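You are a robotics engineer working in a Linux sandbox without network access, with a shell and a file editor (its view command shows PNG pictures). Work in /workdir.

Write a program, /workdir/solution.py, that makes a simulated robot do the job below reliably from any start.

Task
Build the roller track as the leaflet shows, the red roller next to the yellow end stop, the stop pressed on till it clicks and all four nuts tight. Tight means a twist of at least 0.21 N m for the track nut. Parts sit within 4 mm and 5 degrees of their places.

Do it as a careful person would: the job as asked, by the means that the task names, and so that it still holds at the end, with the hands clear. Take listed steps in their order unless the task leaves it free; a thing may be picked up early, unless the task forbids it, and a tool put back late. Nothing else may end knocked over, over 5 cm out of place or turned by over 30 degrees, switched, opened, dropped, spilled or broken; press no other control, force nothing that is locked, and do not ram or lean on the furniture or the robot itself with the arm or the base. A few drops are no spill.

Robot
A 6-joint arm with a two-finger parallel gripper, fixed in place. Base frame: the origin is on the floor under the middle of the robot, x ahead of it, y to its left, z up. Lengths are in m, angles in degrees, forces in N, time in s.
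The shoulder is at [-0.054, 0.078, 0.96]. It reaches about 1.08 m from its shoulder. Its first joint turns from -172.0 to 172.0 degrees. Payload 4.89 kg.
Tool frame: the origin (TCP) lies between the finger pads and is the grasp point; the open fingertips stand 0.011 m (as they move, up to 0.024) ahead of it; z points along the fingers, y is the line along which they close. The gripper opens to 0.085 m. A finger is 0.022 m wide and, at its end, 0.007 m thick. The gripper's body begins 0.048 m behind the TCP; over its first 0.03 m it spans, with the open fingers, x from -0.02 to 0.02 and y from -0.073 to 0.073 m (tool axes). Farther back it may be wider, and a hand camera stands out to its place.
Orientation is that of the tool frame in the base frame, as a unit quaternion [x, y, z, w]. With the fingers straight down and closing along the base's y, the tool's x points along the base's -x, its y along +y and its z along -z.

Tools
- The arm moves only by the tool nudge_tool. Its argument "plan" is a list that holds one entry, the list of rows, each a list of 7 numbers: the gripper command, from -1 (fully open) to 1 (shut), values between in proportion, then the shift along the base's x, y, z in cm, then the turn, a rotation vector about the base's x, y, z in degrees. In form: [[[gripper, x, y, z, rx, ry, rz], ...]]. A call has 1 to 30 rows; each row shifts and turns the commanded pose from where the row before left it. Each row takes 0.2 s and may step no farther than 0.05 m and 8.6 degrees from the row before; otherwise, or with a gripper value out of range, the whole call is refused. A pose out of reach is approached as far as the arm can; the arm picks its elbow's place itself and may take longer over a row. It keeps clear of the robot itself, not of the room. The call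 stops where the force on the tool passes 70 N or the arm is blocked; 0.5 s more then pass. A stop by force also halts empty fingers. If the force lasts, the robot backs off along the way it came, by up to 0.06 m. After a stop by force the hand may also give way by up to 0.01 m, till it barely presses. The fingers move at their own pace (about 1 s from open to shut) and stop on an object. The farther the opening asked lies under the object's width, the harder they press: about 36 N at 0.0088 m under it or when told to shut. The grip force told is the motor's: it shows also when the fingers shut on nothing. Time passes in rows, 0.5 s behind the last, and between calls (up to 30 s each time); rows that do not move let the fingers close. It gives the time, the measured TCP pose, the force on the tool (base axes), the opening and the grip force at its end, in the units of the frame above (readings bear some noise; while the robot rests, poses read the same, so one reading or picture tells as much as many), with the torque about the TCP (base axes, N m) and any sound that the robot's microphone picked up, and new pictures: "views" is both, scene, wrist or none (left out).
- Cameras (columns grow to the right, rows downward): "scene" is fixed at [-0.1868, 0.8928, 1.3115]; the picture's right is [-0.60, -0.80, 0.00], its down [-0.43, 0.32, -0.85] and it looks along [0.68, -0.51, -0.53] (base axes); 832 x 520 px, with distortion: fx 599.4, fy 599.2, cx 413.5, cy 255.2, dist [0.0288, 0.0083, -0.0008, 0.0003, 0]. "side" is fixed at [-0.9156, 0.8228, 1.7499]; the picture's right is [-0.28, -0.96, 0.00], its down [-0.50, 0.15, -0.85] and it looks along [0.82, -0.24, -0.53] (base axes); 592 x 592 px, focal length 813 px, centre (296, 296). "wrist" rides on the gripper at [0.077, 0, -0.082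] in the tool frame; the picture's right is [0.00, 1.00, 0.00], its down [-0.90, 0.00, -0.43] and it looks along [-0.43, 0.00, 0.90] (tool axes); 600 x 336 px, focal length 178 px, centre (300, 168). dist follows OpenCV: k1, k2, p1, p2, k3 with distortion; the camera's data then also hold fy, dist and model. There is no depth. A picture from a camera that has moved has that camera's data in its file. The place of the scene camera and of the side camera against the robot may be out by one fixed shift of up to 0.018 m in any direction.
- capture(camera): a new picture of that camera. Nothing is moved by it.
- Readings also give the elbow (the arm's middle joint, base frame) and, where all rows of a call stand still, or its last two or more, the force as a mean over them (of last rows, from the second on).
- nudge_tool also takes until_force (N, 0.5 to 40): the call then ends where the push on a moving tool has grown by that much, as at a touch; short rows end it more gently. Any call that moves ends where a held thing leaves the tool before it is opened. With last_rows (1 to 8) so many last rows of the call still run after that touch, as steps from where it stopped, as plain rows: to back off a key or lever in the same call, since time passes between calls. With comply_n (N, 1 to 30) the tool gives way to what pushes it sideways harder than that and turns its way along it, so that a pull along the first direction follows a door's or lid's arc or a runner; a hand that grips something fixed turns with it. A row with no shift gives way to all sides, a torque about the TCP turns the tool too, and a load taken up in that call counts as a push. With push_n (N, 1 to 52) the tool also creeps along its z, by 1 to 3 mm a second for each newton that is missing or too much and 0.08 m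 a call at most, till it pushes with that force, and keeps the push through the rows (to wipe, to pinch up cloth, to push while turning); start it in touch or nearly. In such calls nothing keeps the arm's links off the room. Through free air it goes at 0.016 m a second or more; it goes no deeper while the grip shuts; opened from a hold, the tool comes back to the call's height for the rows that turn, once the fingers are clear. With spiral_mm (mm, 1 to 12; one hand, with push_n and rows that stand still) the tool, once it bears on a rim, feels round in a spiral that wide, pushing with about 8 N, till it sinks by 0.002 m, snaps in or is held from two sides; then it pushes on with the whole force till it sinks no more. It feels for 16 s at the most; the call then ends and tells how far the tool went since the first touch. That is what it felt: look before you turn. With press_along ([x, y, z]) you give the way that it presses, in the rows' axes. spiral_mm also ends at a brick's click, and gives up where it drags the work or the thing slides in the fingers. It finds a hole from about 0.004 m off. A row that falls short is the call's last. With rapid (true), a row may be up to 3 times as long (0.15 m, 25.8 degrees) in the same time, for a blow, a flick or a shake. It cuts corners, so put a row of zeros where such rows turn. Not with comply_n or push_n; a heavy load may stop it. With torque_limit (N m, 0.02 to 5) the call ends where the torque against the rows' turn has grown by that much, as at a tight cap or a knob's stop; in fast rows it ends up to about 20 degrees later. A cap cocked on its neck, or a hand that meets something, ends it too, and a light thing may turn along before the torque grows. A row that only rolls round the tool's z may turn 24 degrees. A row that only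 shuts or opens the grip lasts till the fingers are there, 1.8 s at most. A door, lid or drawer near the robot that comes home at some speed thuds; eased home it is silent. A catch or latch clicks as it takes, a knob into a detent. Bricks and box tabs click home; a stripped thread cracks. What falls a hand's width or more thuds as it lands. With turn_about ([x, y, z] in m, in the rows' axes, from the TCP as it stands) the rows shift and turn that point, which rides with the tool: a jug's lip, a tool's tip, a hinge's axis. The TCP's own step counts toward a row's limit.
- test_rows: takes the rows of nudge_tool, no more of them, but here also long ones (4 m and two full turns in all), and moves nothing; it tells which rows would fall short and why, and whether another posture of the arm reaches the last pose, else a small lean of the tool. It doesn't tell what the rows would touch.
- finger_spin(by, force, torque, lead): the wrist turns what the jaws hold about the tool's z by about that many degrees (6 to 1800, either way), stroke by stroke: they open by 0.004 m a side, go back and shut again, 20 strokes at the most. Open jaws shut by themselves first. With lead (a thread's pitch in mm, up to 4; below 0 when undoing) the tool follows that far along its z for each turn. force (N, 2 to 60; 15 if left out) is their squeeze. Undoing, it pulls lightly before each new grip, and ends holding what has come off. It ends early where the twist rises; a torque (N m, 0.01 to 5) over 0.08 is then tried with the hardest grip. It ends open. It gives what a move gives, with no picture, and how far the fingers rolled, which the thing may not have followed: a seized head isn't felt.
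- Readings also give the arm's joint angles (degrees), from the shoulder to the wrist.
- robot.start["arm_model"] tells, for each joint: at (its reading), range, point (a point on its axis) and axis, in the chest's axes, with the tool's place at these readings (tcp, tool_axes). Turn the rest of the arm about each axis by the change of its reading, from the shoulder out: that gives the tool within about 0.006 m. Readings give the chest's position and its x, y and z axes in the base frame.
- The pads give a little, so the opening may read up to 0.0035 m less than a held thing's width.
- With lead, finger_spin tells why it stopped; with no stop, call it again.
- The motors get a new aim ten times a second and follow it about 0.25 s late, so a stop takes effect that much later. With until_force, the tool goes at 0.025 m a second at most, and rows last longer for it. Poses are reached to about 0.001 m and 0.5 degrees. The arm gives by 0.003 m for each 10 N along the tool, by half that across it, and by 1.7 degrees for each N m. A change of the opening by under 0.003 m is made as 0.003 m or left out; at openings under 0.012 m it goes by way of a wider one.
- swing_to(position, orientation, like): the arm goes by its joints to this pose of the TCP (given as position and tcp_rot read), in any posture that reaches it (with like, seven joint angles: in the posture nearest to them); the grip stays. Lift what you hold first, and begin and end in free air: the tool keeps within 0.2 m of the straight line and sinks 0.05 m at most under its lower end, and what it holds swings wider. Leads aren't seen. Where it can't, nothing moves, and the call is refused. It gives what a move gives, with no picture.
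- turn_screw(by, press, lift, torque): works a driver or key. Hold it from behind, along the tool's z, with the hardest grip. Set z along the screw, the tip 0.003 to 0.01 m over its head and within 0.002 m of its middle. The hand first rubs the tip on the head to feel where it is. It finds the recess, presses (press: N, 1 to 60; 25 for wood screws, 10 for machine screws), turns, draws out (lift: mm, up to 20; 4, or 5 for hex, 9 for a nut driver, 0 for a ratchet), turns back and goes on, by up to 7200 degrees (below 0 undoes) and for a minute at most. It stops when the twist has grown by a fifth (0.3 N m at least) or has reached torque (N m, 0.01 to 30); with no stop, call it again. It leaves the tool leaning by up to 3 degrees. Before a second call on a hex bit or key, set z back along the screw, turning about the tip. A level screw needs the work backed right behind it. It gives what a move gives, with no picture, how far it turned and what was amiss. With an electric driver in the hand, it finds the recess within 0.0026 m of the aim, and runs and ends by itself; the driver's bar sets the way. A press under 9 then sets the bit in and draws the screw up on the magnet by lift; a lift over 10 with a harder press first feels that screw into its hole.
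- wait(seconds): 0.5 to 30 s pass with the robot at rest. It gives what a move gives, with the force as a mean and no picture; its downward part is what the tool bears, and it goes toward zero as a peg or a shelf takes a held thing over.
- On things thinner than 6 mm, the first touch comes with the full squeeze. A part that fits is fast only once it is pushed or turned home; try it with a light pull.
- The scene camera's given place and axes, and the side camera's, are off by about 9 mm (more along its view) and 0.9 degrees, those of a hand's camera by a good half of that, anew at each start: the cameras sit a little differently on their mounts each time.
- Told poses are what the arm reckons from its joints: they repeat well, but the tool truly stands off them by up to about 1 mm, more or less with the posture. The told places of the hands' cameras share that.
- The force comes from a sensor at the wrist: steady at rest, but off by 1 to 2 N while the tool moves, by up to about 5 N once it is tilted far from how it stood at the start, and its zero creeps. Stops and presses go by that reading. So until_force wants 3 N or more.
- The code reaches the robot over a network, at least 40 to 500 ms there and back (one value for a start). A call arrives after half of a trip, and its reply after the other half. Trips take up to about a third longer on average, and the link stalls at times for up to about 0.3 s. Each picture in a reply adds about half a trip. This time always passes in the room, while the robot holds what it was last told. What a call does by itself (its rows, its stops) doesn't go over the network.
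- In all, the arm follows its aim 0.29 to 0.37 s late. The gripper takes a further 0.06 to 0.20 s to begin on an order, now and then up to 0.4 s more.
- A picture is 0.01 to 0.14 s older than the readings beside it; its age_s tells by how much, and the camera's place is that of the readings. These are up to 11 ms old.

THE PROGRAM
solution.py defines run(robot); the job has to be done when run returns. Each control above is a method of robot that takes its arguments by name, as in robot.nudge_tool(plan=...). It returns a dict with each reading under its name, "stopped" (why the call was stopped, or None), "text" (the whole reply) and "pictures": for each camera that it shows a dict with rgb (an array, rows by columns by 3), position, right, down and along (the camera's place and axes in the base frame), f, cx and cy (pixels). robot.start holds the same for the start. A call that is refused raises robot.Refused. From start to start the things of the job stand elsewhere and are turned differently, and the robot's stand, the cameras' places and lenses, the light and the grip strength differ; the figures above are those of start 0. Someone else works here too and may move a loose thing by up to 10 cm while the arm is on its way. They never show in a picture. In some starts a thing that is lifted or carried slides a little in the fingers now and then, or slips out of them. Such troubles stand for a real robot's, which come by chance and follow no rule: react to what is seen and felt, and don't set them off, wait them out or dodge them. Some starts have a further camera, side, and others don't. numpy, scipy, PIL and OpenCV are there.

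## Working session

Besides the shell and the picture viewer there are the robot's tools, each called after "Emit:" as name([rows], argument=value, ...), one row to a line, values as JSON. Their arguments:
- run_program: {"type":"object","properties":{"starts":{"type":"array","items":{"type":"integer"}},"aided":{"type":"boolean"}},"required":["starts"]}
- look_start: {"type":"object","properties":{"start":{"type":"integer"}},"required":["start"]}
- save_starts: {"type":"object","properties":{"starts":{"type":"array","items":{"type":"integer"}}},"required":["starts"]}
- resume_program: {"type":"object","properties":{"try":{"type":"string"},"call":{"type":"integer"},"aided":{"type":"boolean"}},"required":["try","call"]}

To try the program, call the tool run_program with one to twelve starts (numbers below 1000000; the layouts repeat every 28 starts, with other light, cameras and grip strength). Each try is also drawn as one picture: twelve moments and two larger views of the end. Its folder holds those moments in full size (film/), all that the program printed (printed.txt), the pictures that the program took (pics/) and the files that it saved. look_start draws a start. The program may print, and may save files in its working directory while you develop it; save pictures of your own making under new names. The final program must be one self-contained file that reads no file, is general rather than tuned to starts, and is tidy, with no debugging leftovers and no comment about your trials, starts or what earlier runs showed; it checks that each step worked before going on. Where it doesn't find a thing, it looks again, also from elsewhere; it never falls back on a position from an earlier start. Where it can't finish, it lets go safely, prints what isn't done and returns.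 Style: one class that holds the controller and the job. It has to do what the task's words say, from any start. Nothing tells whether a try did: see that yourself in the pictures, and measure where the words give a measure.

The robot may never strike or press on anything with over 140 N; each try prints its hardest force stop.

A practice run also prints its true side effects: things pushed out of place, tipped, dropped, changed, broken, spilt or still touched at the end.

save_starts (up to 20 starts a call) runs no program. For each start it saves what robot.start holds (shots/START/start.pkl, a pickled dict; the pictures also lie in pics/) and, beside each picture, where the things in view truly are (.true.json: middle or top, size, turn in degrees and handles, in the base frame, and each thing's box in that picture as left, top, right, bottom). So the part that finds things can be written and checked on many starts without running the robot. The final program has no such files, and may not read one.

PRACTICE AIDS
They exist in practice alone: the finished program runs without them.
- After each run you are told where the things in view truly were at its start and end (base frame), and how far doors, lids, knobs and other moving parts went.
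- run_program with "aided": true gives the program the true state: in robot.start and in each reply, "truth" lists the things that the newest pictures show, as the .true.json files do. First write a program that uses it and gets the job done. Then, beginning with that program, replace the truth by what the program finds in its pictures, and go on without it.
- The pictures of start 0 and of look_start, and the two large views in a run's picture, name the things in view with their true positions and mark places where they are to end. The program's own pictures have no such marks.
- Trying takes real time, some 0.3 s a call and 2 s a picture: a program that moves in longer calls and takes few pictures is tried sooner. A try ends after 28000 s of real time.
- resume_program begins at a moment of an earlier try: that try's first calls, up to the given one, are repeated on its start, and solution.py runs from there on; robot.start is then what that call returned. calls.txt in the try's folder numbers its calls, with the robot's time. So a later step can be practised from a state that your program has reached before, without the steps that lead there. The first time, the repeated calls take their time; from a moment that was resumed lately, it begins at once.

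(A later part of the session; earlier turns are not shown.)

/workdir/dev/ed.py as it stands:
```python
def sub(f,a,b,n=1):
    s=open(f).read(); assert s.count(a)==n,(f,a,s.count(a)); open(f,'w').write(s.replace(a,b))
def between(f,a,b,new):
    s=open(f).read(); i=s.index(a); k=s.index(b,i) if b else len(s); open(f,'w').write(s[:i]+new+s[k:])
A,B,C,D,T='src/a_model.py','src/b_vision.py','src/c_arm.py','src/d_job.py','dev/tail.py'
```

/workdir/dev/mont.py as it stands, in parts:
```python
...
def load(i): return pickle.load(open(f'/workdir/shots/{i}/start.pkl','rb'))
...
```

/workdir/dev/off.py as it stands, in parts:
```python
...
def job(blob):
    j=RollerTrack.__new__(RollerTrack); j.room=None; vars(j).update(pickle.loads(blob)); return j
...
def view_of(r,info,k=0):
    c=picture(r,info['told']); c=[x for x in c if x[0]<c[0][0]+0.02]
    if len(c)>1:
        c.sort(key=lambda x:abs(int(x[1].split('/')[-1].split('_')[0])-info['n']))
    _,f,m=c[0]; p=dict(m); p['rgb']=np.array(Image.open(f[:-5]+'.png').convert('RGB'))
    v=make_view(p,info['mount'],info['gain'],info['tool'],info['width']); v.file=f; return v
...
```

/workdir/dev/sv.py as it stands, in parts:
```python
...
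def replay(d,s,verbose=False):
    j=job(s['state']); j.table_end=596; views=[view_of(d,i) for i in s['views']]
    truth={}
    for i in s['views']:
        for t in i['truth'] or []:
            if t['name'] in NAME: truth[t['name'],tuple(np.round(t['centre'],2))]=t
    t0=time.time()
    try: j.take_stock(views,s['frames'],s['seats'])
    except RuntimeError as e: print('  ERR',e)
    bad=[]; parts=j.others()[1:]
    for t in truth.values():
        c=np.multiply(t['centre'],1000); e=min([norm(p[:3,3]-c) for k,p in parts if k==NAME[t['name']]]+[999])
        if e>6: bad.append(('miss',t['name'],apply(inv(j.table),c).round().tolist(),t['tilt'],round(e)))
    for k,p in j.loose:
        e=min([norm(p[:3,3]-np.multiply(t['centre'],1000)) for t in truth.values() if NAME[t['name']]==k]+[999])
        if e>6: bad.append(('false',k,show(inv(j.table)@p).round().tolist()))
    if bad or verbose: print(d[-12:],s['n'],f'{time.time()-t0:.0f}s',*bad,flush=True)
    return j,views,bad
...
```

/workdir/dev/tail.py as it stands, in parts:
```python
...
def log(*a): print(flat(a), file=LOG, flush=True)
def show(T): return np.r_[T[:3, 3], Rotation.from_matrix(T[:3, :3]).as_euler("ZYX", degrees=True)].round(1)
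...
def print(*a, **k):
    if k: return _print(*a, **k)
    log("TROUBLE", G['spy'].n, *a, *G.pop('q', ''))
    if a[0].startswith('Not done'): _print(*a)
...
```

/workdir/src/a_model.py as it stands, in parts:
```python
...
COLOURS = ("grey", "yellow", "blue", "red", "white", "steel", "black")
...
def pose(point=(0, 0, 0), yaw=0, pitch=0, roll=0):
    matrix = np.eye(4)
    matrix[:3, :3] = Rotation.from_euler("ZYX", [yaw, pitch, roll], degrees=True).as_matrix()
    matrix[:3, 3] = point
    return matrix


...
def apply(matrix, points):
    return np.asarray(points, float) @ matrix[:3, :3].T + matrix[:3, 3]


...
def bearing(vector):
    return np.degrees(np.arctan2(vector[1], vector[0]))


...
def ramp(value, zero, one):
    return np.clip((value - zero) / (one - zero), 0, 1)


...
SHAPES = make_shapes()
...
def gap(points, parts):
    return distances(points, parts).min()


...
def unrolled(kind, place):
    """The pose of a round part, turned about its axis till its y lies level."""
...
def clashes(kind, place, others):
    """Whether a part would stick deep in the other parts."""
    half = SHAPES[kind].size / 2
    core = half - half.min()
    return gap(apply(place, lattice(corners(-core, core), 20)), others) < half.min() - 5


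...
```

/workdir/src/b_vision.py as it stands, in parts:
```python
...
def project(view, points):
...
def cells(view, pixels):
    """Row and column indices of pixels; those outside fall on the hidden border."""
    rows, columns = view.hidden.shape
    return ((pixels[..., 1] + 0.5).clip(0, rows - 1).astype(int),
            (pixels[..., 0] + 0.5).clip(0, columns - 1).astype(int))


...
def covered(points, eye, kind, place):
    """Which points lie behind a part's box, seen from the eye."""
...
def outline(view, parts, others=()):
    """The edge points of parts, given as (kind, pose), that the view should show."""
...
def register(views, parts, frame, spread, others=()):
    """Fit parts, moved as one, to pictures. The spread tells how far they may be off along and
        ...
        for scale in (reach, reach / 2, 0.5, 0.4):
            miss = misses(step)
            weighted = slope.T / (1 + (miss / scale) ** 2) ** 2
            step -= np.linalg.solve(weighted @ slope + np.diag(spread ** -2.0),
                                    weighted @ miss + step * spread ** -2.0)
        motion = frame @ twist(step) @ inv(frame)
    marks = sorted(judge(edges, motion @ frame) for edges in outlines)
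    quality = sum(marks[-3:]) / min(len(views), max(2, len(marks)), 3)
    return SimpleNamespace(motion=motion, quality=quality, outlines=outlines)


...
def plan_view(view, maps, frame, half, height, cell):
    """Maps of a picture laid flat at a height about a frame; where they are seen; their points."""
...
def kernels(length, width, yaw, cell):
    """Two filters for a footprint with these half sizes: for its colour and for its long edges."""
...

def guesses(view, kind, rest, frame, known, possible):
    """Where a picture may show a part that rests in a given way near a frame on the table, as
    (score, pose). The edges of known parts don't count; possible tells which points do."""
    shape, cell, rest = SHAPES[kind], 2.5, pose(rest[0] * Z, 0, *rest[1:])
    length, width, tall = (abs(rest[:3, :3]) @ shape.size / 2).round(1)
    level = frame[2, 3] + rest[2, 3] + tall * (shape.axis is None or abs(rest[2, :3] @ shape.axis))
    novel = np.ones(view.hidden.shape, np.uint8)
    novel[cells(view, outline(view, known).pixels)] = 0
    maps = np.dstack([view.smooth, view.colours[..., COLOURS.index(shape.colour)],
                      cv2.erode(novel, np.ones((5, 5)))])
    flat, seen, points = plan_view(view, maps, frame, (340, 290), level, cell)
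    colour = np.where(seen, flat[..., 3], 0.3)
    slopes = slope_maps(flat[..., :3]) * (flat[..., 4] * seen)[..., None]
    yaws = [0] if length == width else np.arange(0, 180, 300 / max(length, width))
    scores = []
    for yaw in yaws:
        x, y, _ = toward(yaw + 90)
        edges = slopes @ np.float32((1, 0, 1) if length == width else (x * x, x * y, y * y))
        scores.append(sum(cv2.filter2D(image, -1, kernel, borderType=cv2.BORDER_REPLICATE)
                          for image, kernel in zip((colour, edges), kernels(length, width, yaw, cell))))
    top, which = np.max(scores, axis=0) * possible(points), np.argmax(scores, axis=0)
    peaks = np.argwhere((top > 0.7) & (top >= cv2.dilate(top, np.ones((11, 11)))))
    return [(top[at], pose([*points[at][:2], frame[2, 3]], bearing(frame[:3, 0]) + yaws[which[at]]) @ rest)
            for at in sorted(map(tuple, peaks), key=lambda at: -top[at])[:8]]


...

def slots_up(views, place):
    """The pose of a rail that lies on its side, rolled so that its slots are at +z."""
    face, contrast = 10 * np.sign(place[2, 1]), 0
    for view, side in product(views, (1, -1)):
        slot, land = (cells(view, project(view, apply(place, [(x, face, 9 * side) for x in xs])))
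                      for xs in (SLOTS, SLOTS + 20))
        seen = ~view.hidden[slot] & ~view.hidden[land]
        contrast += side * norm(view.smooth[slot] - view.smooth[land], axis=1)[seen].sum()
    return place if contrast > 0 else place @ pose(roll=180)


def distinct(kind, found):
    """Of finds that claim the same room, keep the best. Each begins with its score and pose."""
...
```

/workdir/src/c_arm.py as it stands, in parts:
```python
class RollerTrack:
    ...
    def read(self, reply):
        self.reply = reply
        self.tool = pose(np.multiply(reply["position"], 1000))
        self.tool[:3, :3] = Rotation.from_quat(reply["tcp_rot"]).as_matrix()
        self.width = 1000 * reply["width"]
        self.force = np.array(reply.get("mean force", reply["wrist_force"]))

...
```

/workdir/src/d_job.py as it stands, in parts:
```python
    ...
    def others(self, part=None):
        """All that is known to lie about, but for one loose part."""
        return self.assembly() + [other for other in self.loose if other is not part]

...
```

View /workdir/v/a.png

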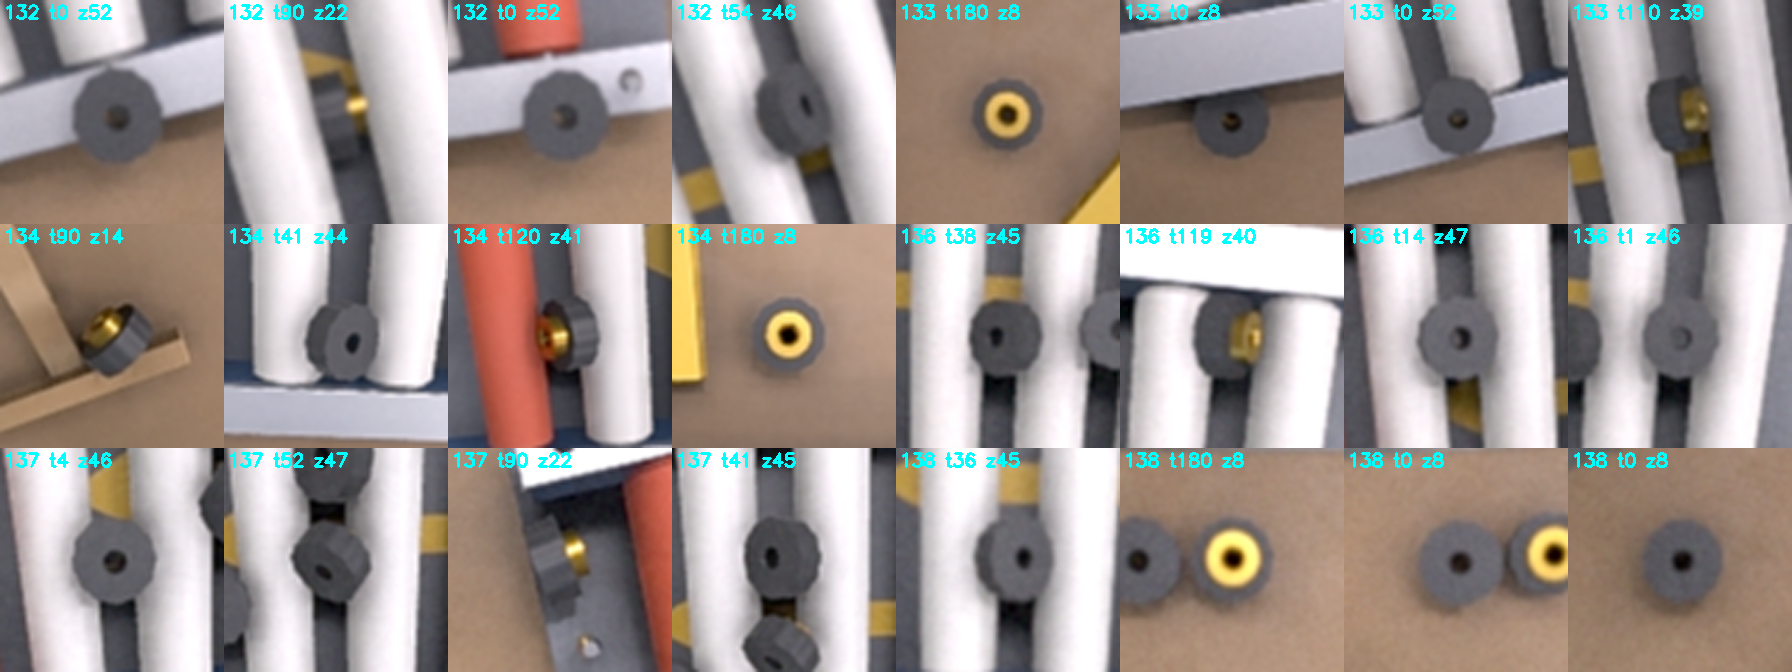

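```bash
cd /workdir && cat > dev/ng.py <<'E'
"""rank of the true fallen nuts among the guesses"""
exec(open('/workdir/dev/off.py').read())
def cases():
    for d in sorted(glob.glob('runs/024*')):
        C=pickle.load(open(d+'/close.pkl','rb')); s=pickle.load(open(d+'/surv.pkl','rb'))[-1]; j=job(s['state'])
        T=[t for t,p,i in C[7::3]]
        yield d[5:],C,s,j,T
if __name__=='__main__':
  for r,C,s,j,T in cases():
    views=[view_of(r,i) for i in s['views']]
    j.loose=[p for p in j.loose if p[0]!='nut']; others=j.others()
    print(r,len(views),[len(i['truth'] or []) for i in s['views']][:3])
    for name,vs,fr in (('survey',views,s['frames']),('scan',[view_of(r,c[2]) for c in C[:6]],[j.table@pose((0,-30,0))]*6)):
      for rest in ((8,0,0),(44,0,0)):
        found=distinct('nut',[(*g,v.camera[:3,3]) for v,f in zip(vs,fr) for g in guesses(v,'nut',rest,f,others,j.on_table)])
        out=[]
        for t in T:
            c=np.multiply(t['centre'],1000)
            k=[n for n,(q,p,e) in enumerate(found) if norm(np.cross(c-e,(p[:3,3]-e)/norm(p[:3,3]-e)))<12]
            out.append(f"t{t['tilt']}z{c[2]-740:.0f}:"+(f"{k[0]}({found[k[0]][0]:.2f})" if k else '-'))
        print('  ',name,rest[0],len(found),*out)
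E
python dev/ng.py
```

```text
024_start132 10 [16, 16, 16]
   survey 8 56 t0z52:1(1.55) t90z22:- t0z52:0(1.62) t54z46:2(1.52)
   survey 44 45 t0z52:1(1.61) t90z22:- t0z52:0(1.75) t54z46:2(1.59)
   scan 8 33 t0z52:2(1.48) t90z22:22(1.34) t0z52:1(1.48) t54z46:6(1.44)
   scan 44 30 t0z52:0(1.72) t90z22:- t0z52:1(1.62) t54z46:2(1.53)
024_start133 10 [16, 16, 16]
   survey 8 58 t180z8:3(1.37) t0z8:22(1.21) t0z52:6(1.34) t110z39:2(1.38)
   survey 44 54 t180z8:4(1.33) t0z8:44(1.10) t0z52:0(1.47) t110z39:24(1.20)
   scan 8 26 t180z8:0(1.46) t0z8:- t0z52:- t110z39:-
   scan 44 31 t180z8:3(1.38) t0z8:- t0z52:1(1.39) t110z39:-
024_start134 10 [16, 16, 16]
   survey 8 51 t90z14:3(1.39) t41z44:26(1.12) t120z41:2(1.40) t180z8:0(1.49)
   survey 44 58 t90z14:8(1.33) t41z44:6(1.38) t120z41:16(1.27) t180z8:4(1.38)
   scan 8 32 t90z14:5(1.33) t41z44:31(1.18) t120z41:8(1.32) t180z8:0(1.52)
   scan 44 32 t90z14:11(1.30) t41z44:0(1.44) t120z41:5(1.34) t180z8:2(1.38)
024_start135 10 [0, 0, 0]
   survey 8 58
   survey 44 53
   scan 8 28
   scan 44 28
024_start136 5 [16, 16, 16]
   survey 8 31 t38z45:4(1.19) t119z40:11(1.10) t14z47:0(1.53) t1z46:1(1.44)
   survey 44 31 t38z45:7(1.24) t119z40:18(1.10) t14z47:0(1.53) t1z46:1(1.50)
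   scan 8 30 t38z45:8(1.33) t119z40:4(1.35) t14z47:5(1.35) t1z46:0(1.51)
   scan 44 22 t38z45:2(1.53) t119z40:12(1.30) t14z47:0(1.61) t1z46:1(1.60)
024_start137 10 [16, 16, 16]
   survey 8 49 t4z46:5(1.44) t52z47:1(1.50) t90z22:28(1.25) t41z45:3(1.47)
   survey 44 44 t4z46:0(1.54) t52z47:13(1.34) t90z22:- t41z45:2(1.48)
   scan 8 27 t4z46:11(1.37) t52z47:1(1.42) t90z22:3(1.40) t41z45:10(1.37)
   scan 44 19 t4z46:2(1.53) t52z47:1(1.55) t90z22:15(1.29) t41z45:0(1.56)
024_start138 5 [16, 16, 16]
   survey 8 32 t36z45:2(1.26) t180z8:3(1.24) t0z8:0(1.89) t0z8:1(1.87)
   survey 44 37 t36z45:7(1.26) t180z8:10(1.15) t0z8:0(1.87) t0z8:1(1.81)
   scan 8 31 t36z45:3(1.38) t180z8:- t0z8:- t0z8:0(1.80)
   scan 44 25 t36z45:2(1.53) t180z8:- t0z8:- t0z8:0(1.74)
024_start139 10 [0, 0, 0]
   survey 8 46
   survey 44 54
   scan 8 32
   scan 44 28
```

```bash
cd /workdir && cat > dev/hull.py <<'E'
exec(open('/workdir/dev/ng.py').read().split("if __name__")[0])
def spots(views, frame, known, possible, mode):
    cell=2.5; kernel=kernels(12,12,0,cell)[0]; found=[]
    for height in (10,22,42,52):
        layers=[]
        for view in views:
            like=view.colours[...,[COLOURS.index('black'),COLOURS.index('yellow')]].max(2)
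            flat,seen,points=plan_view(view,like,frame,(600,320),frame[2,3]+height,cell)
            if mode[0]:
                near=(abs(apply(inv(known[0][1]),points))[...,:2]<(200,150)).all(2)
                P=points[near]; seen[near]&=~np.any([covered(P,view.camera[:3,3],*k) for k in known],axis=0)
            layers.append((flat*seen,seen))
        total,count=np.sum(layers,axis=0)
        mean=((total+0.2)/(count+1))**mode[1]
        top=cv2.filter2D(mean.astype('f4'),-1,kernel,borderType=cv2.BORDER_REPLICATE)*possible(points)
        for at in map(tuple,np.argwhere((top>0.1)&(top>=cv2.dilate(top,np.ones((11,11)))))):
            if gap(points[at][None],known)>2: found.append((top[at],pose(points[at])))
    kept=[]
    for f in sorted(found,key=lambda f:-f[0]):
        if all(norm((f[1]-k[1])[:2,3])>18 for k in kept): kept.append(f)
    return kept
if __name__=='__main__':
  for r,C,s,j,T in cases():
    if not T: continue
    views=[view_of(r,i) for i in s['views']]; scan=[view_of(r,c[2]) for c in C[:6]]
    j.loose=[p for p in j.loose if p[0]!='nut']; others=j.others(); print(r,len(views))
    for name,vs,mode in (('5',views[:5],(0,2)),('10',views,(0,2)),('10',views,(1,2)),('10',views,(1,4))):
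        t0=time.time(); found=spots(vs,j.table,others,j.on_table,mode); out=[]; hit=[]
        for t in T:
            c=np.multiply(t['centre'],1000)
            k=[n for n,(q,p) in enumerate(found) if norm((p[:3,3]-c)[:2])<10]; hit+=k
            out.append(f"t{t['tilt']}z{c[2]-740:.0f}:"+(f"{k[0]}({found[k[0]][0]:.2f},{found[k[0]][1][2,3]-740:.0f})" if k else '-'))
        bad=[f for n,f in enumerate(found) if n not in hit][:2]
        print('  ',name,mode,*out,'|',*[f"{q:.2f}{apply(inv(j.bed),p[:3,3]).round().astype(int).tolist()}" for q,p in bad],f'{time.time()-t0:.0f}s')
E
python dev/hull.py
```

```text
024_start132 10
   5 (0, 2) t0z52:0(0.67,51) t90z22:8(0.29,41) t0z52:1(0.65,51) t54z46:2(0.57,51) | 0.36[45, -69, 41] 0.33[46, 66, 41] 0s
   10 (0, 2) t0z52:0(0.74,51) t90z22:4(0.33,41) t0z52:1(0.74,51) t54z46:2(0.63,51) | 0.35[45, -69, 41] 0.32[46, 66, 41] 0s
   10 (1, 2) t0z52:0(0.74,51) t90z22:26(0.25,41) t0z52:1(0.74,51) t54z46:2(0.63,51) | 0.52[-135, -57, 21] 0.46[134, 65, 21] 1s
   10 (1, 4) t0z52:0(0.67,51) t90z22:- t0z52:1(0.67,51) t54z46:2(0.53,51) | 0.43[-135, -57, 21] 0.35[-134, 61, 21] 1s
024_start133 10
   5 (0, 2) t180z8:60(0.14,10) t0z8:58(0.14,10) t0z52:0(0.60,52) t110z39:23(0.26,52) | 0.47[-45, -33, 42] 0.46[-45, -66, 42] 0s
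   10 (0, 2) t180z8:40(0.18,10) t0z8:46(0.16,10) t0z52:0(0.68,52) t110z39:20(0.28,52) | 0.53[-45, -66, 42] 0.53[-45, -33, 42] 0s
   10 (1, 2) t180z8:48(0.18,10) t0z8:2(0.52,10) t0z52:0(0.68,52) t110z39:- | 0.55[135, 54, 22] 0.52[-144, 68, 10] 1s
   10 (1, 4) t180z8:- t0z8:7(0.33,10) t0z52:0(0.66,52) t110z39:- | 0.46[135, 51, 22] 0.42[-144, 68, 10] 1s
024_start134 10
   5 (0, 2) t90z14:28(0.15,22) t41z44:0(0.56,52) t120z41:12(0.27,42) t180z8:26(0.15,10) | 0.41[129, -149, 22] 0.38[77, -148, 22] 0s
   10 (0, 2) t90z14:23(0.23,22) t41z44:0(0.64,52) t120z41:11(0.33,42) t180z8:31(0.18,10) | 0.47[129, -149, 22] 0.43[77, -148, 22] 0s
   10 (1, 2) t90z14:33(0.23,22) t41z44:0(0.64,52) t120z41:- t180z8:42(0.18,10) | 0.52[133, 51, 22] 0.47[129, -149, 22] 1s
   10 (1, 4) t90z14:31(0.11,22) t41z44:0(0.52,52) t120z41:- t180z8:- | 0.44[133, 49, 22] 0.40[136, -41, 22] 1s
024_start136 5
   5 (0, 2) t38z45:2(0.54,52) t119z40:17(0.24,52) t14z47:0(0.67,52) t1z46:1(0.65,52) | 0.36[141, -183, 22] 0.34[129, -215, 52] 0s
   10 (0, 2) t38z45:2(0.54,52) t119z40:17(0.24,52) t14z47:0(0.67,52) t1z46:1(0.65,52) | 0.36[141, -183, 22] 0.34[129, -215, 52] 0s
   10 (1, 2) t38z45:2(0.54,52) t119z40:17(0.24,52) t14z47:0(0.67,52) t1z46:1(0.65,52) | 0.43[138, 52, 22] 0.40[135, 12, 22] 1s
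   10 (1, 4) t38z45:2(0.41,52) t119z40:18(0.11,52) t14z47:0(0.55,52) t1z46:1(0.53,52) | 0.31[138, 52, 22] 0.28[138, 12, 22] 1s
024_start137 10
   5 (0, 2) t4z46:0(0.65,52) t52z47:2(0.47,52) t90z22:13(0.28,22) t41z45:1(0.57,52) | 0.46[-6, 224, 22] 0.41[343, -114, 22] 0s
   10 (0, 2) t4z46:0(0.72,52) t52z47:2(0.55,52) t90z22:20(0.27,22) t41z45:1(0.64,52) | 0.49[343, -114, 22] 0.46[287, -103, 22] 0s
   10 (1, 2) t4z46:0(0.72,52) t52z47:2(0.55,52) t90z22:- t41z45:1(0.64,52) | 0.54[135, 56, 22] 0.49[343, -114, 22] 1s
   10 (1, 4) t4z46:0(0.67,52) t52z47:3(0.44,52) t90z22:- t41z45:1(0.56,52) | 0.45[135, 54, 22] 0.40[287, -103, 22] 1s
024_start138 5
   5 (0, 2) t36z45:2(0.51,52) t180z8:22(0.17,10) t0z8:0(0.69,10) t0z8:1(0.68,10) | 0.43[159, -121, 22] 0.41[161, -156, 22] 0s
   10 (0, 2) t36z45:2(0.51,52) t180z8:22(0.17,10) t0z8:0(0.69,10) t0z8:1(0.68,10) | 0.43[159, -121, 22] 0.41[161, -156, 22] 0s
   10 (1, 2) t36z45:2(0.51,52) t180z8:33(0.17,10) t0z8:0(0.69,10) t0z8:1(0.68,10) | 0.43[159, -121, 22] 0.42[136, 52, 22] 1s
   10 (1, 4) t36z45:2(0.37,52) t180z8:- t0z8:0(0.52,10) t0z8:1(0.49,10) | 0.33[156, -124, 22] 0.31[129, -136, 42] 1s
```

```bash
cd /workdir && cat > dev/tum.py <<'E'
exec(open('/workdir/dev/hull.py').read().split("if __name__")[0])
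from multiprocessing import Pool
def fit_tumbled(views, point, known, spread=8):
    fits=[]
    for pitch,yaw in [(0,0),(180,0),*product((55,110),range(0,360,60))]:
        place=pose(point,yaw,pitch)
        fit=register(views,[('nut',place)],place,(spread,spread,spread,25,25,0.1),known)
        fits.append((fit.quality,unrolled('nut',fit.motion@place)))
    out=[]
    for q,place in sorted(fits,key=lambda f:-f[0])[:3]:
        fit=register(views,[('nut',place)],place,(3,3,3,12,12,0.1),known)
        out+=[(q,place),(fit.quality,unrolled('nut',fit.motion@place))]
    return max(out,key=lambda f:f[0])
def work(case):
    r,C,s,j,T=case
    if not T: return ''
    views=[view_of(r,i) for i in s['views']]; scan=[view_of(r,c[2]) for c in C[:6]]
    j.loose=[p for p in j.loose if p[0]!='nut']; others=j.others(); L=[r]; rng=np.random.default_rng(0)
    for n,t in enumerate(T):
        c=np.multiply(t['centre'],1000); close=[view_of(r,x[2]) for x in C[6+3*n:9+3*n]]; o=f"  t{t['tilt']}z{c[2]-740:.0f}:"
        for vs in (views,close):
            t0=time.time(); q,p=fit_tumbled(vs,c+rng.uniform(-5,5,3),others)
            o+=f"  q{q:.2f} e{norm(p[:3,3]-c):.0f} t{np.degrees(np.arccos(p[2,2])):.0f} {time.time()-t0:.0f}s"
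        L.append(o)
    bad=[p for q,p in spots(views,j.table,others,j.on_table,(0,2)) if min(norm((p[:3,3]-np.multiply(t['centre'],1000))[:2]) for t in T)>25][:4]
    L.append('  false '+' '.join(f"{fit_tumbled(views,p[:3,3],others)[0]:.2f}/{fit_tumbled(scan,p[:3,3],others)[0]:.2f}" for p in bad))
    return '\n'.join(L)
if __name__=='__main__':
    with Pool(2) as P:
        for o in P.imap(work,list(cases())): print(o,flush=True)
E
OMP_NUM_THREADS=1 python dev/tum.py
```

```text
Traceback (most recent call last):
  File "/workdir/dev/tum.py", line 1, in <module>
    exec(open('/workdir/dev/hull.py').read().split("if __name__")[0])
    ~~~~^^^^^^^^^^^^^^^^^^^^^^^^^^^^^^^^^^^^^^^^^^^^^^^^^^^^^^^^^^^^^
  File "<string>", line 1
    exec(open('/workdir/dev/ng.py').read().split("
                                                 ^
SyntaxError: unterminated string literal (detected at line 1)
```

```bash
cd /workdir && sed -i '1s/.*/exec(open("\/workdir\/dev\/hull.py").read().rsplit("if __name__",1)[0])/' dev/tum.py && OMP_NUM_THREADS=1 python dev/tum.py
```

```text
024_start132
  t0z52:  q0.94 e0 t1 3s  q0.89 e1 t4 2s
  t90z22:  q0.67 e6 t100 1s  q0.57 e2 t82 1s
  t0z52:  q0.94 e1 t2 3s  q0.88 e1 t3 2s
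  t54z46:  q0.77 e1 t55 3s  q0.78 e1 t53 2s
  false 0.51/0.42 0.41/0.50 0.55/0.48 0.35/0.44
024_start133
  t180z8:  q0.48 e1 t179 3s  q0.65 e1 t179 2s
  t0z8:  q0.87 e4 t33 1s  q0.91 e1 t2 1s
  t0z52:  q0.88 e1 t1 3s  q0.87 e1 t1 1s
  t110z39:  q0.66 e5 t71 2s  q0.79 e1 t110 1s
  false 0.51/0.53 0.61/0.68 0.62/0.45 0.61/0.51
024_start134
  t90z14:  q0.56 e1 t87 3s  q0.68 e0 t89 2s
  t41z44:  q0.81 e7 t37 3s  q0.75 e1 t41 1s
  t120z41:  q0.69 e1 t123 3s  q0.52 e2 t118 1s
  t180z8:  q0.50 e2 t179 3s  q0.67 e1 t179 2s
  false 0.14/0.13 0.13/0.18 0.44/0.44 0.11/0.07

024_start136
  t38z45:  q0.72 e1 t25 1s  q0.82 e1 t39 2s
  t119z40:  q0.65 e3 t53 1s  q0.57 e0 t120 1s
  t14z47:  q0.86 e1 t15 2s  q0.74 e0 t13 2s
  t1z46:  q0.88 e1 t2 1s  q0.81 e0 t1 2s
  false 0.15/0.13 0.06/0.05 0.14/0.13 0.10/0.00
024_start137
  t4z46:  q0.95 e3 t5 3s  q0.81 e1 t3 2s
  t52z47:  q0.80 e1 t51 3s  q0.85 e1 t51 1s
  t90z22:  q0.73 e1 t89 2s  q0.71 e1 t90 1s
  t41z45:  q0.84 e1 t40 3s  q0.85 e0 t41 2s
  false 0.15/0.13 0.13/0.15 0.54/0.60 0.71/0.49
024_start138
  t36z45:  q0.72 e1 t31 2s  q0.79 e1 t36 2s
  t180z8:  q0.53 e1 t178 2s  q0.74 e0 t179 2s
  t0z8:  q0.87 e1 t3 2s  q0.95 e1 t1 2s
  t0z8:  q0.83 e1 t0 2s  q0.90 e1 t3 2s
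  false 0.25/0.15 0.15/0.13 0.09/0.21 0.25/0.12
```

```bash
cd /workdir && python - <<'E'
exec(open('dev/ed.py').read())
sub(B,'''def slots_up(views, place):''','''def brassiness(view):
    _, green, blue = np.moveaxis(np.log(view.smooth + 6), 2, 0)
    return ramp(green - blue, 0.4, 0.65)


def nut_spots(views, frame, known, possible):
    """The points on and over the table where most views agree on something small, black or brass."""
    cell, found = 2.5, []
    maps = [np.dstack([view.colours[..., COLOURS.index("black")], brassiness(view)]) for view in views]
    for height in frame[2, 3] + np.array([12, 24, 42, 52]):
        flats, seen, points = zip(*(plan_view(view, image, frame, (600, 320), height, cell)
                                    for view, image in zip(views, maps)))
        seen, points = np.array(seen)[..., None], points[0]
        mean = (flats * seen).sum(0) / (seen.sum(0) + 1)
        for layer, radius in enumerate((12, 7)):
            top = cv2.filter2D(mean[..., layer] ** 2, -1, kernels(radius, radius, 0, cell)[0])
            found += [(score, layer, points[at]) for score, at in peaks(top * possible(points), 0.02)]
    spots = {0: [], 1: []}
    for _, layer, point in sorted(found, key=lambda find: -find[0]):
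        if (len(spots[layer]) < 10 and gap(point[None], known) > 3
                and all(norm((point - other)[:2]) > 18 for other in spots[layer])):
            spots[layer].append(point)
    return spots[0] + spots[1]


def fit_tumbled(views, point, known):
    """Fit a nut that lies any way up near a point. Unless its knob is on top, brass has to show."""
    def fit(place, shift, tilt):
        result = register(views, [("nut", place)], place, (shift, shift, shift, tilt, tilt, 0.1), known)
        place = unrolled("nut", result.motion @ place)
        boss = apply(place, [(0, y, -7) for y in (-5, 0, 5)]) + 3 * Z
        shown = np.mean([image[cells(view, project(view, boss))].mean() for view, image in zip(views, brass)])
        return result.quality * (1 if place[2, 2] > 0.4 else 0.5 + 0.7 * ramp(shown, 0.05, 0.4)), place

    views = [view for view in views if len(outline(view, [("nut", pose(point))], known).points) > 8] or views
    brass = [brassiness(view) for view in views]
    turns = [(0, 0), (0, 180), *product(range(0, 360, 60), (55, 110))]
    finds = sorted((fit(pose(point, *turn), 8, 25) for turn in turns), key=lambda find: -find[0])[:3]
    return max(finds + [fit(place, 3, 12) for _, place in finds], key=lambda find: find[0])


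def slots_up(views, place):''')
sub(B,'''    peaks = np.argwhere((top > 0.7) & (top >= cv2.dilate(top, np.ones((11, 11)))))
    return [(top[at], pose([*points[at][:2], frame[2, 3]], bearing(frame[:3, 0]) + yaws[which[at]]) @ rest)
            for at in sorted(map(tuple, peaks), key=lambda at: -top[at])[:8]]
''','''    yaws = bearing(frame[:3, 0]) + np.array(yaws)
    return [(score, pose([*points[at][:2], frame[2, 3]], yaws[which[at]]) @ rest)
            for score, at in peaks(top, 0.7)[:8]]
''')
sub(B,'''def guesses(view,''','''def peaks(image, least):
    """The local peaks of an image over a least height, as (height, index), the highest first."""
    found = np.argwhere((image > least) & (image >= cv2.dilate(image, np.ones((11, 11)))))
    return sorted(((image[at], at) for at in map(tuple, found)), reverse=True)


def guesses(view,''')
E
cat > dev/tum.py <<'E'
exec(open('/workdir/dev/ng.py').read().rsplit("if __name__",1)[0])
from multiprocessing import Pool
def work(case):
    r,C,s,j,T=case
    if not T: return ''
    views=[view_of(r,i) for i in s['views']]
    j.loose=[p for p in j.loose if p[0]!='nut']; others=j.others(); L=[r]; t0=time.time()
    S=nut_spots(views,j.table,others,j.on_table); F=[fit_tumbled(views,p,others) for p in S]; hit=[]; L[0]+=f' {time.time()-t0:.0f}s'
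    for n,t in enumerate(T):
        c=np.multiply(t['centre'],1000); close=[view_of(r,x[2]) for x in C[6+3*n:9+3*n]]; o=f"  t{t['tilt']}z{c[2]-740:.0f}:"
        k=[i for i,(q,p) in enumerate(F) if norm(p[:3,3]-c)<14]; hit+=k; o+=str(k)
        if k:
            q,p=max((F[i] for i in k),key=lambda f:f[0]); o+=f"  q{q:.2f} e{norm(p[:3,3]-c):.0f} t{np.degrees(np.arccos(p[2,2])):.0f}"
            q,p=fit_tumbled(close,p[:3,3],others); o+=f"  close q{q:.2f} e{norm(p[:3,3]-c):.0f} t{np.degrees(np.arccos(p[2,2])):.0f}"
        L.append(o)
    bad=sorted([f for i,f in enumerate(F) if i not in hit and not clashes('nut',f[1],others)],key=lambda f:-f[0])[:3]
    L.append('  false '+' '.join(f"{q:.2f}{apply(inv(j.bed),p[:3,3]).round().astype(int).tolist()}t{np.degrees(np.arccos(p[2,2])):.0f}" for q,p in bad))
    return '\n'.join(L)
if __name__=='__main__':
    with Pool(2) as P:
        for o in P.imap(work,list(cases())): print(o,flush=True)
E
OMP_NUM_THREADS=1 python dev/tum.py
```

```text
024_start132 45s
  t0z52:[0]  q0.93 e0 t2  close q0.89 e1 t4
  t90z22:[4]  q0.47 e13 t42  close q0.39 e7 t60
  t0z52:[1]  q0.95 e1 t2  close q0.88 e1 t3
  t54z46:[2]  q0.77 e1 t55  close q0.81 e1 t53
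  false 0.46[3, -66, 35]t65 0.38[42, -68, 30]t57 0.19[-284, -429, -2]t122
024_start133 49s
  t180z8:[10]  q0.58 e1 t179  close q0.78 e1 t179
  t0z8:[]
  t0z52:[0]  q0.88 e1 t1  close q0.83 e0 t1
  t110z39:[]
  false 0.61[-88, -63, 37]t55 0.56[-3, 64, 36]t66 0.54[41, 22, 33]t63
024_start134 54s
  t90z14:[]
  t41z44:[0]  q0.80 e1 t46  close q0.78 e1 t41
  t120z41:[6]  q0.81 e1 t123  close q0.60 e2 t118
  t180z8:[10]  q0.58 e1 t178  close q0.80 e1 t179
  false 0.45[45, 12, 38]t41 0.45[-87, -66, 36]t47 0.21[67, -149, 31]t69

024_start136 32s
  t38z45:[2]  q0.73 e2 t28  close q0.81 e1 t39
  t119z40:[]
  t14z47:[0]  q0.86 e0 t14  close q0.74 e0 t13
  t1z46:[1]  q0.84 e1 t2  close q0.83 e0 t2
  false 0.64[-3, 63, 37]t52 0.60[-45, 61, 39]t49 0.49[-85, 62, 38]t62
024_start137 51s
  t4z46:[0]  q0.94 e3 t5  close q0.83 e1 t4
  t52z47:[2]  q0.83 e1 t48  close q0.87 e1 t51
  t90z22:[]
  t41z45:[1]  q0.83 e1 t41  close q0.85 e0 t41
  false 0.66[-2, 222, 20]t30 0.43[-88, -66, 36]t60 0.21[468, 333, 34]t87
024_start138 35s
  t36z45:[2]  q0.71 e1 t29  close q0.80 e1 t36
  t180z8:[10]  q0.63 e1 t178  close q0.89 e0 t180
  t0z8:[0]  q0.85 e1 t3  close q0.91 e1 t1
  t0z8:[1]  q0.87 e1 t2  close q0.96 e0 t1
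  false 0.61[44, 62, 36]t53 0.51[-89, -63, 38]t62 0.41[-46, -67, 40]t55
```

```bash
cd /workdir && python - <<'E'
exec(open('dev/ed.py').read())
between(B,'def nut_spots(','def slots_up(','''def bare_bed(view, known):
    """Where a picture should show the bed itself, which is the first of the known parts."""
    mask = np.zeros(view.hidden.shape, np.uint8)
    for index, (kind, place) in enumerate(known):
        pixels = project(view, apply(place, SHAPES[kind].edges[:, :3])).clip(-3000, 3000)
        cv2.fillConvexPoly(mask, cv2.convexHull(pixels.round().astype(np.int32)), int(index == 0))
    return cv2.dilate(mask, np.ones((5, 5), np.uint8))


def nut_spots(views, frame, known, possible):
    """The points on and over the table where most views agree on something small, black or brass.
    Black says nothing in front of the bed, which is as dark."""
    cell, found = 2.5, []
    maps = [np.dstack([view.colours[..., COLOURS.index("black")], brassiness(view),
                       bare_bed(view, known)]) for view in views]
    for height in frame[2, 3] + np.array([12, 24, 42, 52]):
        total = count = 0
        for view, image in zip(views, maps):
            flat, seen, points = plan_view(view, image, frame, (600, 320), height, cell)
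            near = norm(points - known[0][1][:3, 3], axis=2) < 240
            seen[near] &= ~np.any([covered(points[near], view.camera[:3, 3], *part) for part in known], 0)
            weight = np.dstack([seen * (1 - flat[..., 2]), seen])
            total, count = total + weight * flat[..., :2], count + weight
        for layer, radius in enumerate((11, 7)):
            mean = (total / (count + 1))[..., layer]
            top = cv2.filter2D(mean ** 2, -1, kernels(radius, radius, 0, cell)[0]) * possible(points)
            found += [(score, layer, points[at]) for score, at in peaks(top, 0.02)]
    spots = [], []
    for _, layer, point in sorted(found, key=lambda find: -find[0]):
        if (len(spots[layer]) < 10 and gap(point[None], known) > 3
                and all(norm((point - other)[:2]) > 18 for other in spots[layer])):
            spots[layer].append(point)
    return spots[0] + spots[1]


def fit_tumbled(views, point, known):
    """Fit a nut that lies any way up near a point. Unless its knob is on top, brass has to show."""
    def fit(place, shift, tilt):
        result = register(views, [("nut", place)], place, (shift, shift, shift, tilt, tilt, 0.1), known)
        place = unrolled("nut", result.motion @ place)
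        boss = apply(place, [(0, y, -7) for y in (-5, 0, 5)]) + 3 * Z
        shown = np.mean([image[cells(view, project(view, boss))].mean() for view, image in zip(views, brass)])
        q = np.mean(result.marks) * min(1, len(result.marks) / 2) if result.quality else 0
        return q * (1 if place[2, 2] > 0.4 else 0.5 + 0.7 * ramp(shown, 0.05, 0.4)), place

    views = [view for view in views if len(outline(view, [("nut", pose(point))], known).points) > 8] or views
    brass = [brassiness(view) for view in views]
    turns = [(0, 0), (0, 180), *product(range(0, 360, 60), (55, 110))]
    finds = sorted((fit(pose(point, *turn), 8, 25) for turn in turns), key=lambda find: -find[0])[:3]
    return max(finds + [fit(place, 3, 12) for _, place in finds], key=lambda find: find[0])


''')
sub(B,'quality=quality, outlines=outlines)','quality=quality, marks=marks, outlines=outlines)')
sub('dev/tum.py','''t{np.degrees(np.arccos(p[2,2])):.0f}" for q,p in bad''','''t{np.degrees(np.arccos(p[2,2])):.0f}g{gap(apply(p,SHAPES['nut'].edges[:,:3]),others):.1f}" for q,p in bad''')
sub('dev/tum.py','''t{np.degrees(np.arccos(p[2,2])):.0f}"
            q,p''','''t{np.degrees(np.arccos(p[2,2])):.0f} g{gap(apply(p,SHAPES['nut'].edges[:,:3]),others):.1f}"
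            q,p''')
E
OMP_NUM_THREADS=1 python dev/tum.py
```

```text
024_start132 48s
  t0z52:[1]  q0.76 e0 t2 g-0.0  close q0.88 e1 t3
  t90z22:[]
  t0z52:[0]  q0.80 e1 t1 g0.0  close q0.90 e1 t3
  t54z46:[2]  q0.60 e1 t55 g-0.3  close q0.81 e1 t53
  false 0.43[-40, -65, 35]t63g-4.3 0.38[-574, -401, 8]t28g501.7 0.32[87, -66, 33]t57g-4.5
024_start133 48s
  t180z8:[10]  q0.46 e1 t179 g30.8  close q0.78 e1 t179
  t0z8:[1]  q0.82 e3 t26 g2.9  close q0.92 e1 t1
  t0z52:[0]  q0.76 e1 t4 g-0.4  close q0.89 e0 t1
  t110z39:[6]  q0.50 e1 t112 g-1.5  close q0.96 e1 t110
  false 0.50[622, 353, 10]t39g518.1 0.48[599, -191, 1]t43g441.2 0.41[622, 284, 8]t28g488.7
024_start134 47s
  t90z14:[1]  q0.55 e1 t88 g140.2  close q0.83 e0 t90
  t41z44:[0]  q0.59 e1 t45 g-0.8  close q0.78 e1 t41
  t120z41:[6]  q0.43 e6 t133 g0.0  close q0.57 e2 t117
  t180z8:[10]  q0.50 e2 t179 g18.6  close q0.80 e1 t179
  false 0.42[574, 323, 11]t34g461.5 0.32[-86, 65, 35]t64g-3.7 0.16[480, 276, 45]t125g356.4

024_start136 33s
  t38z45:[2]  q0.62 e2 t28 g-2.6  close q0.81 e1 t39
  t119z40:[6]  q0.53 e3 t43 g-3.3  close q0.71 e0 t120
  t14z47:[1]  q0.74 e0 t14 g-0.3  close q0.71 e0 t13
  t1z46:[0]  q0.78 e1 t2 g-0.2  close q0.83 e0 t2
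  false 0.54[-90, 64, 37]t59g-4.9 0.45[-45, 63, 37]t55g-4.2 0.21[-473, 266, 34]t102g346.0
024_start137 54s
  t4z46:[0]  q0.76 e3 t6 g-0.0  close q0.83 e1 t5
  t52z47:[2]  q0.67 e1 t50 g-0.5  close q0.86 e1 t51
  t90z22:[]
  t41z45:[1]  q0.62 e1 t41 g0.2  close q0.85 e0 t41
  false 0.47[0, 222, 20]t35g109.5 0.40[118, 222, 22]t37g110.5 0.34[194, 230, 19]t18g122.4
024_start138 36s
  t36z45:[2]  q0.58 e1 t28 g-2.2  close q0.80 e1 t36
  t180z8:[10]  q0.54 e1 t178 g66.5  close q0.89 e0 t180
  t0z8:[0]  q0.77 e1 t1 g44.0  close q0.95 e1 t1
  t0z8:[1]  q0.86 e1 t2 g44.7  close q0.96 e0 t1
  false 0.47[-88, -65, 36]t61g-4.6 0.32[133, 65, 34]t51g-0.7 0.29[95, -108, 30]t95g0.5
```

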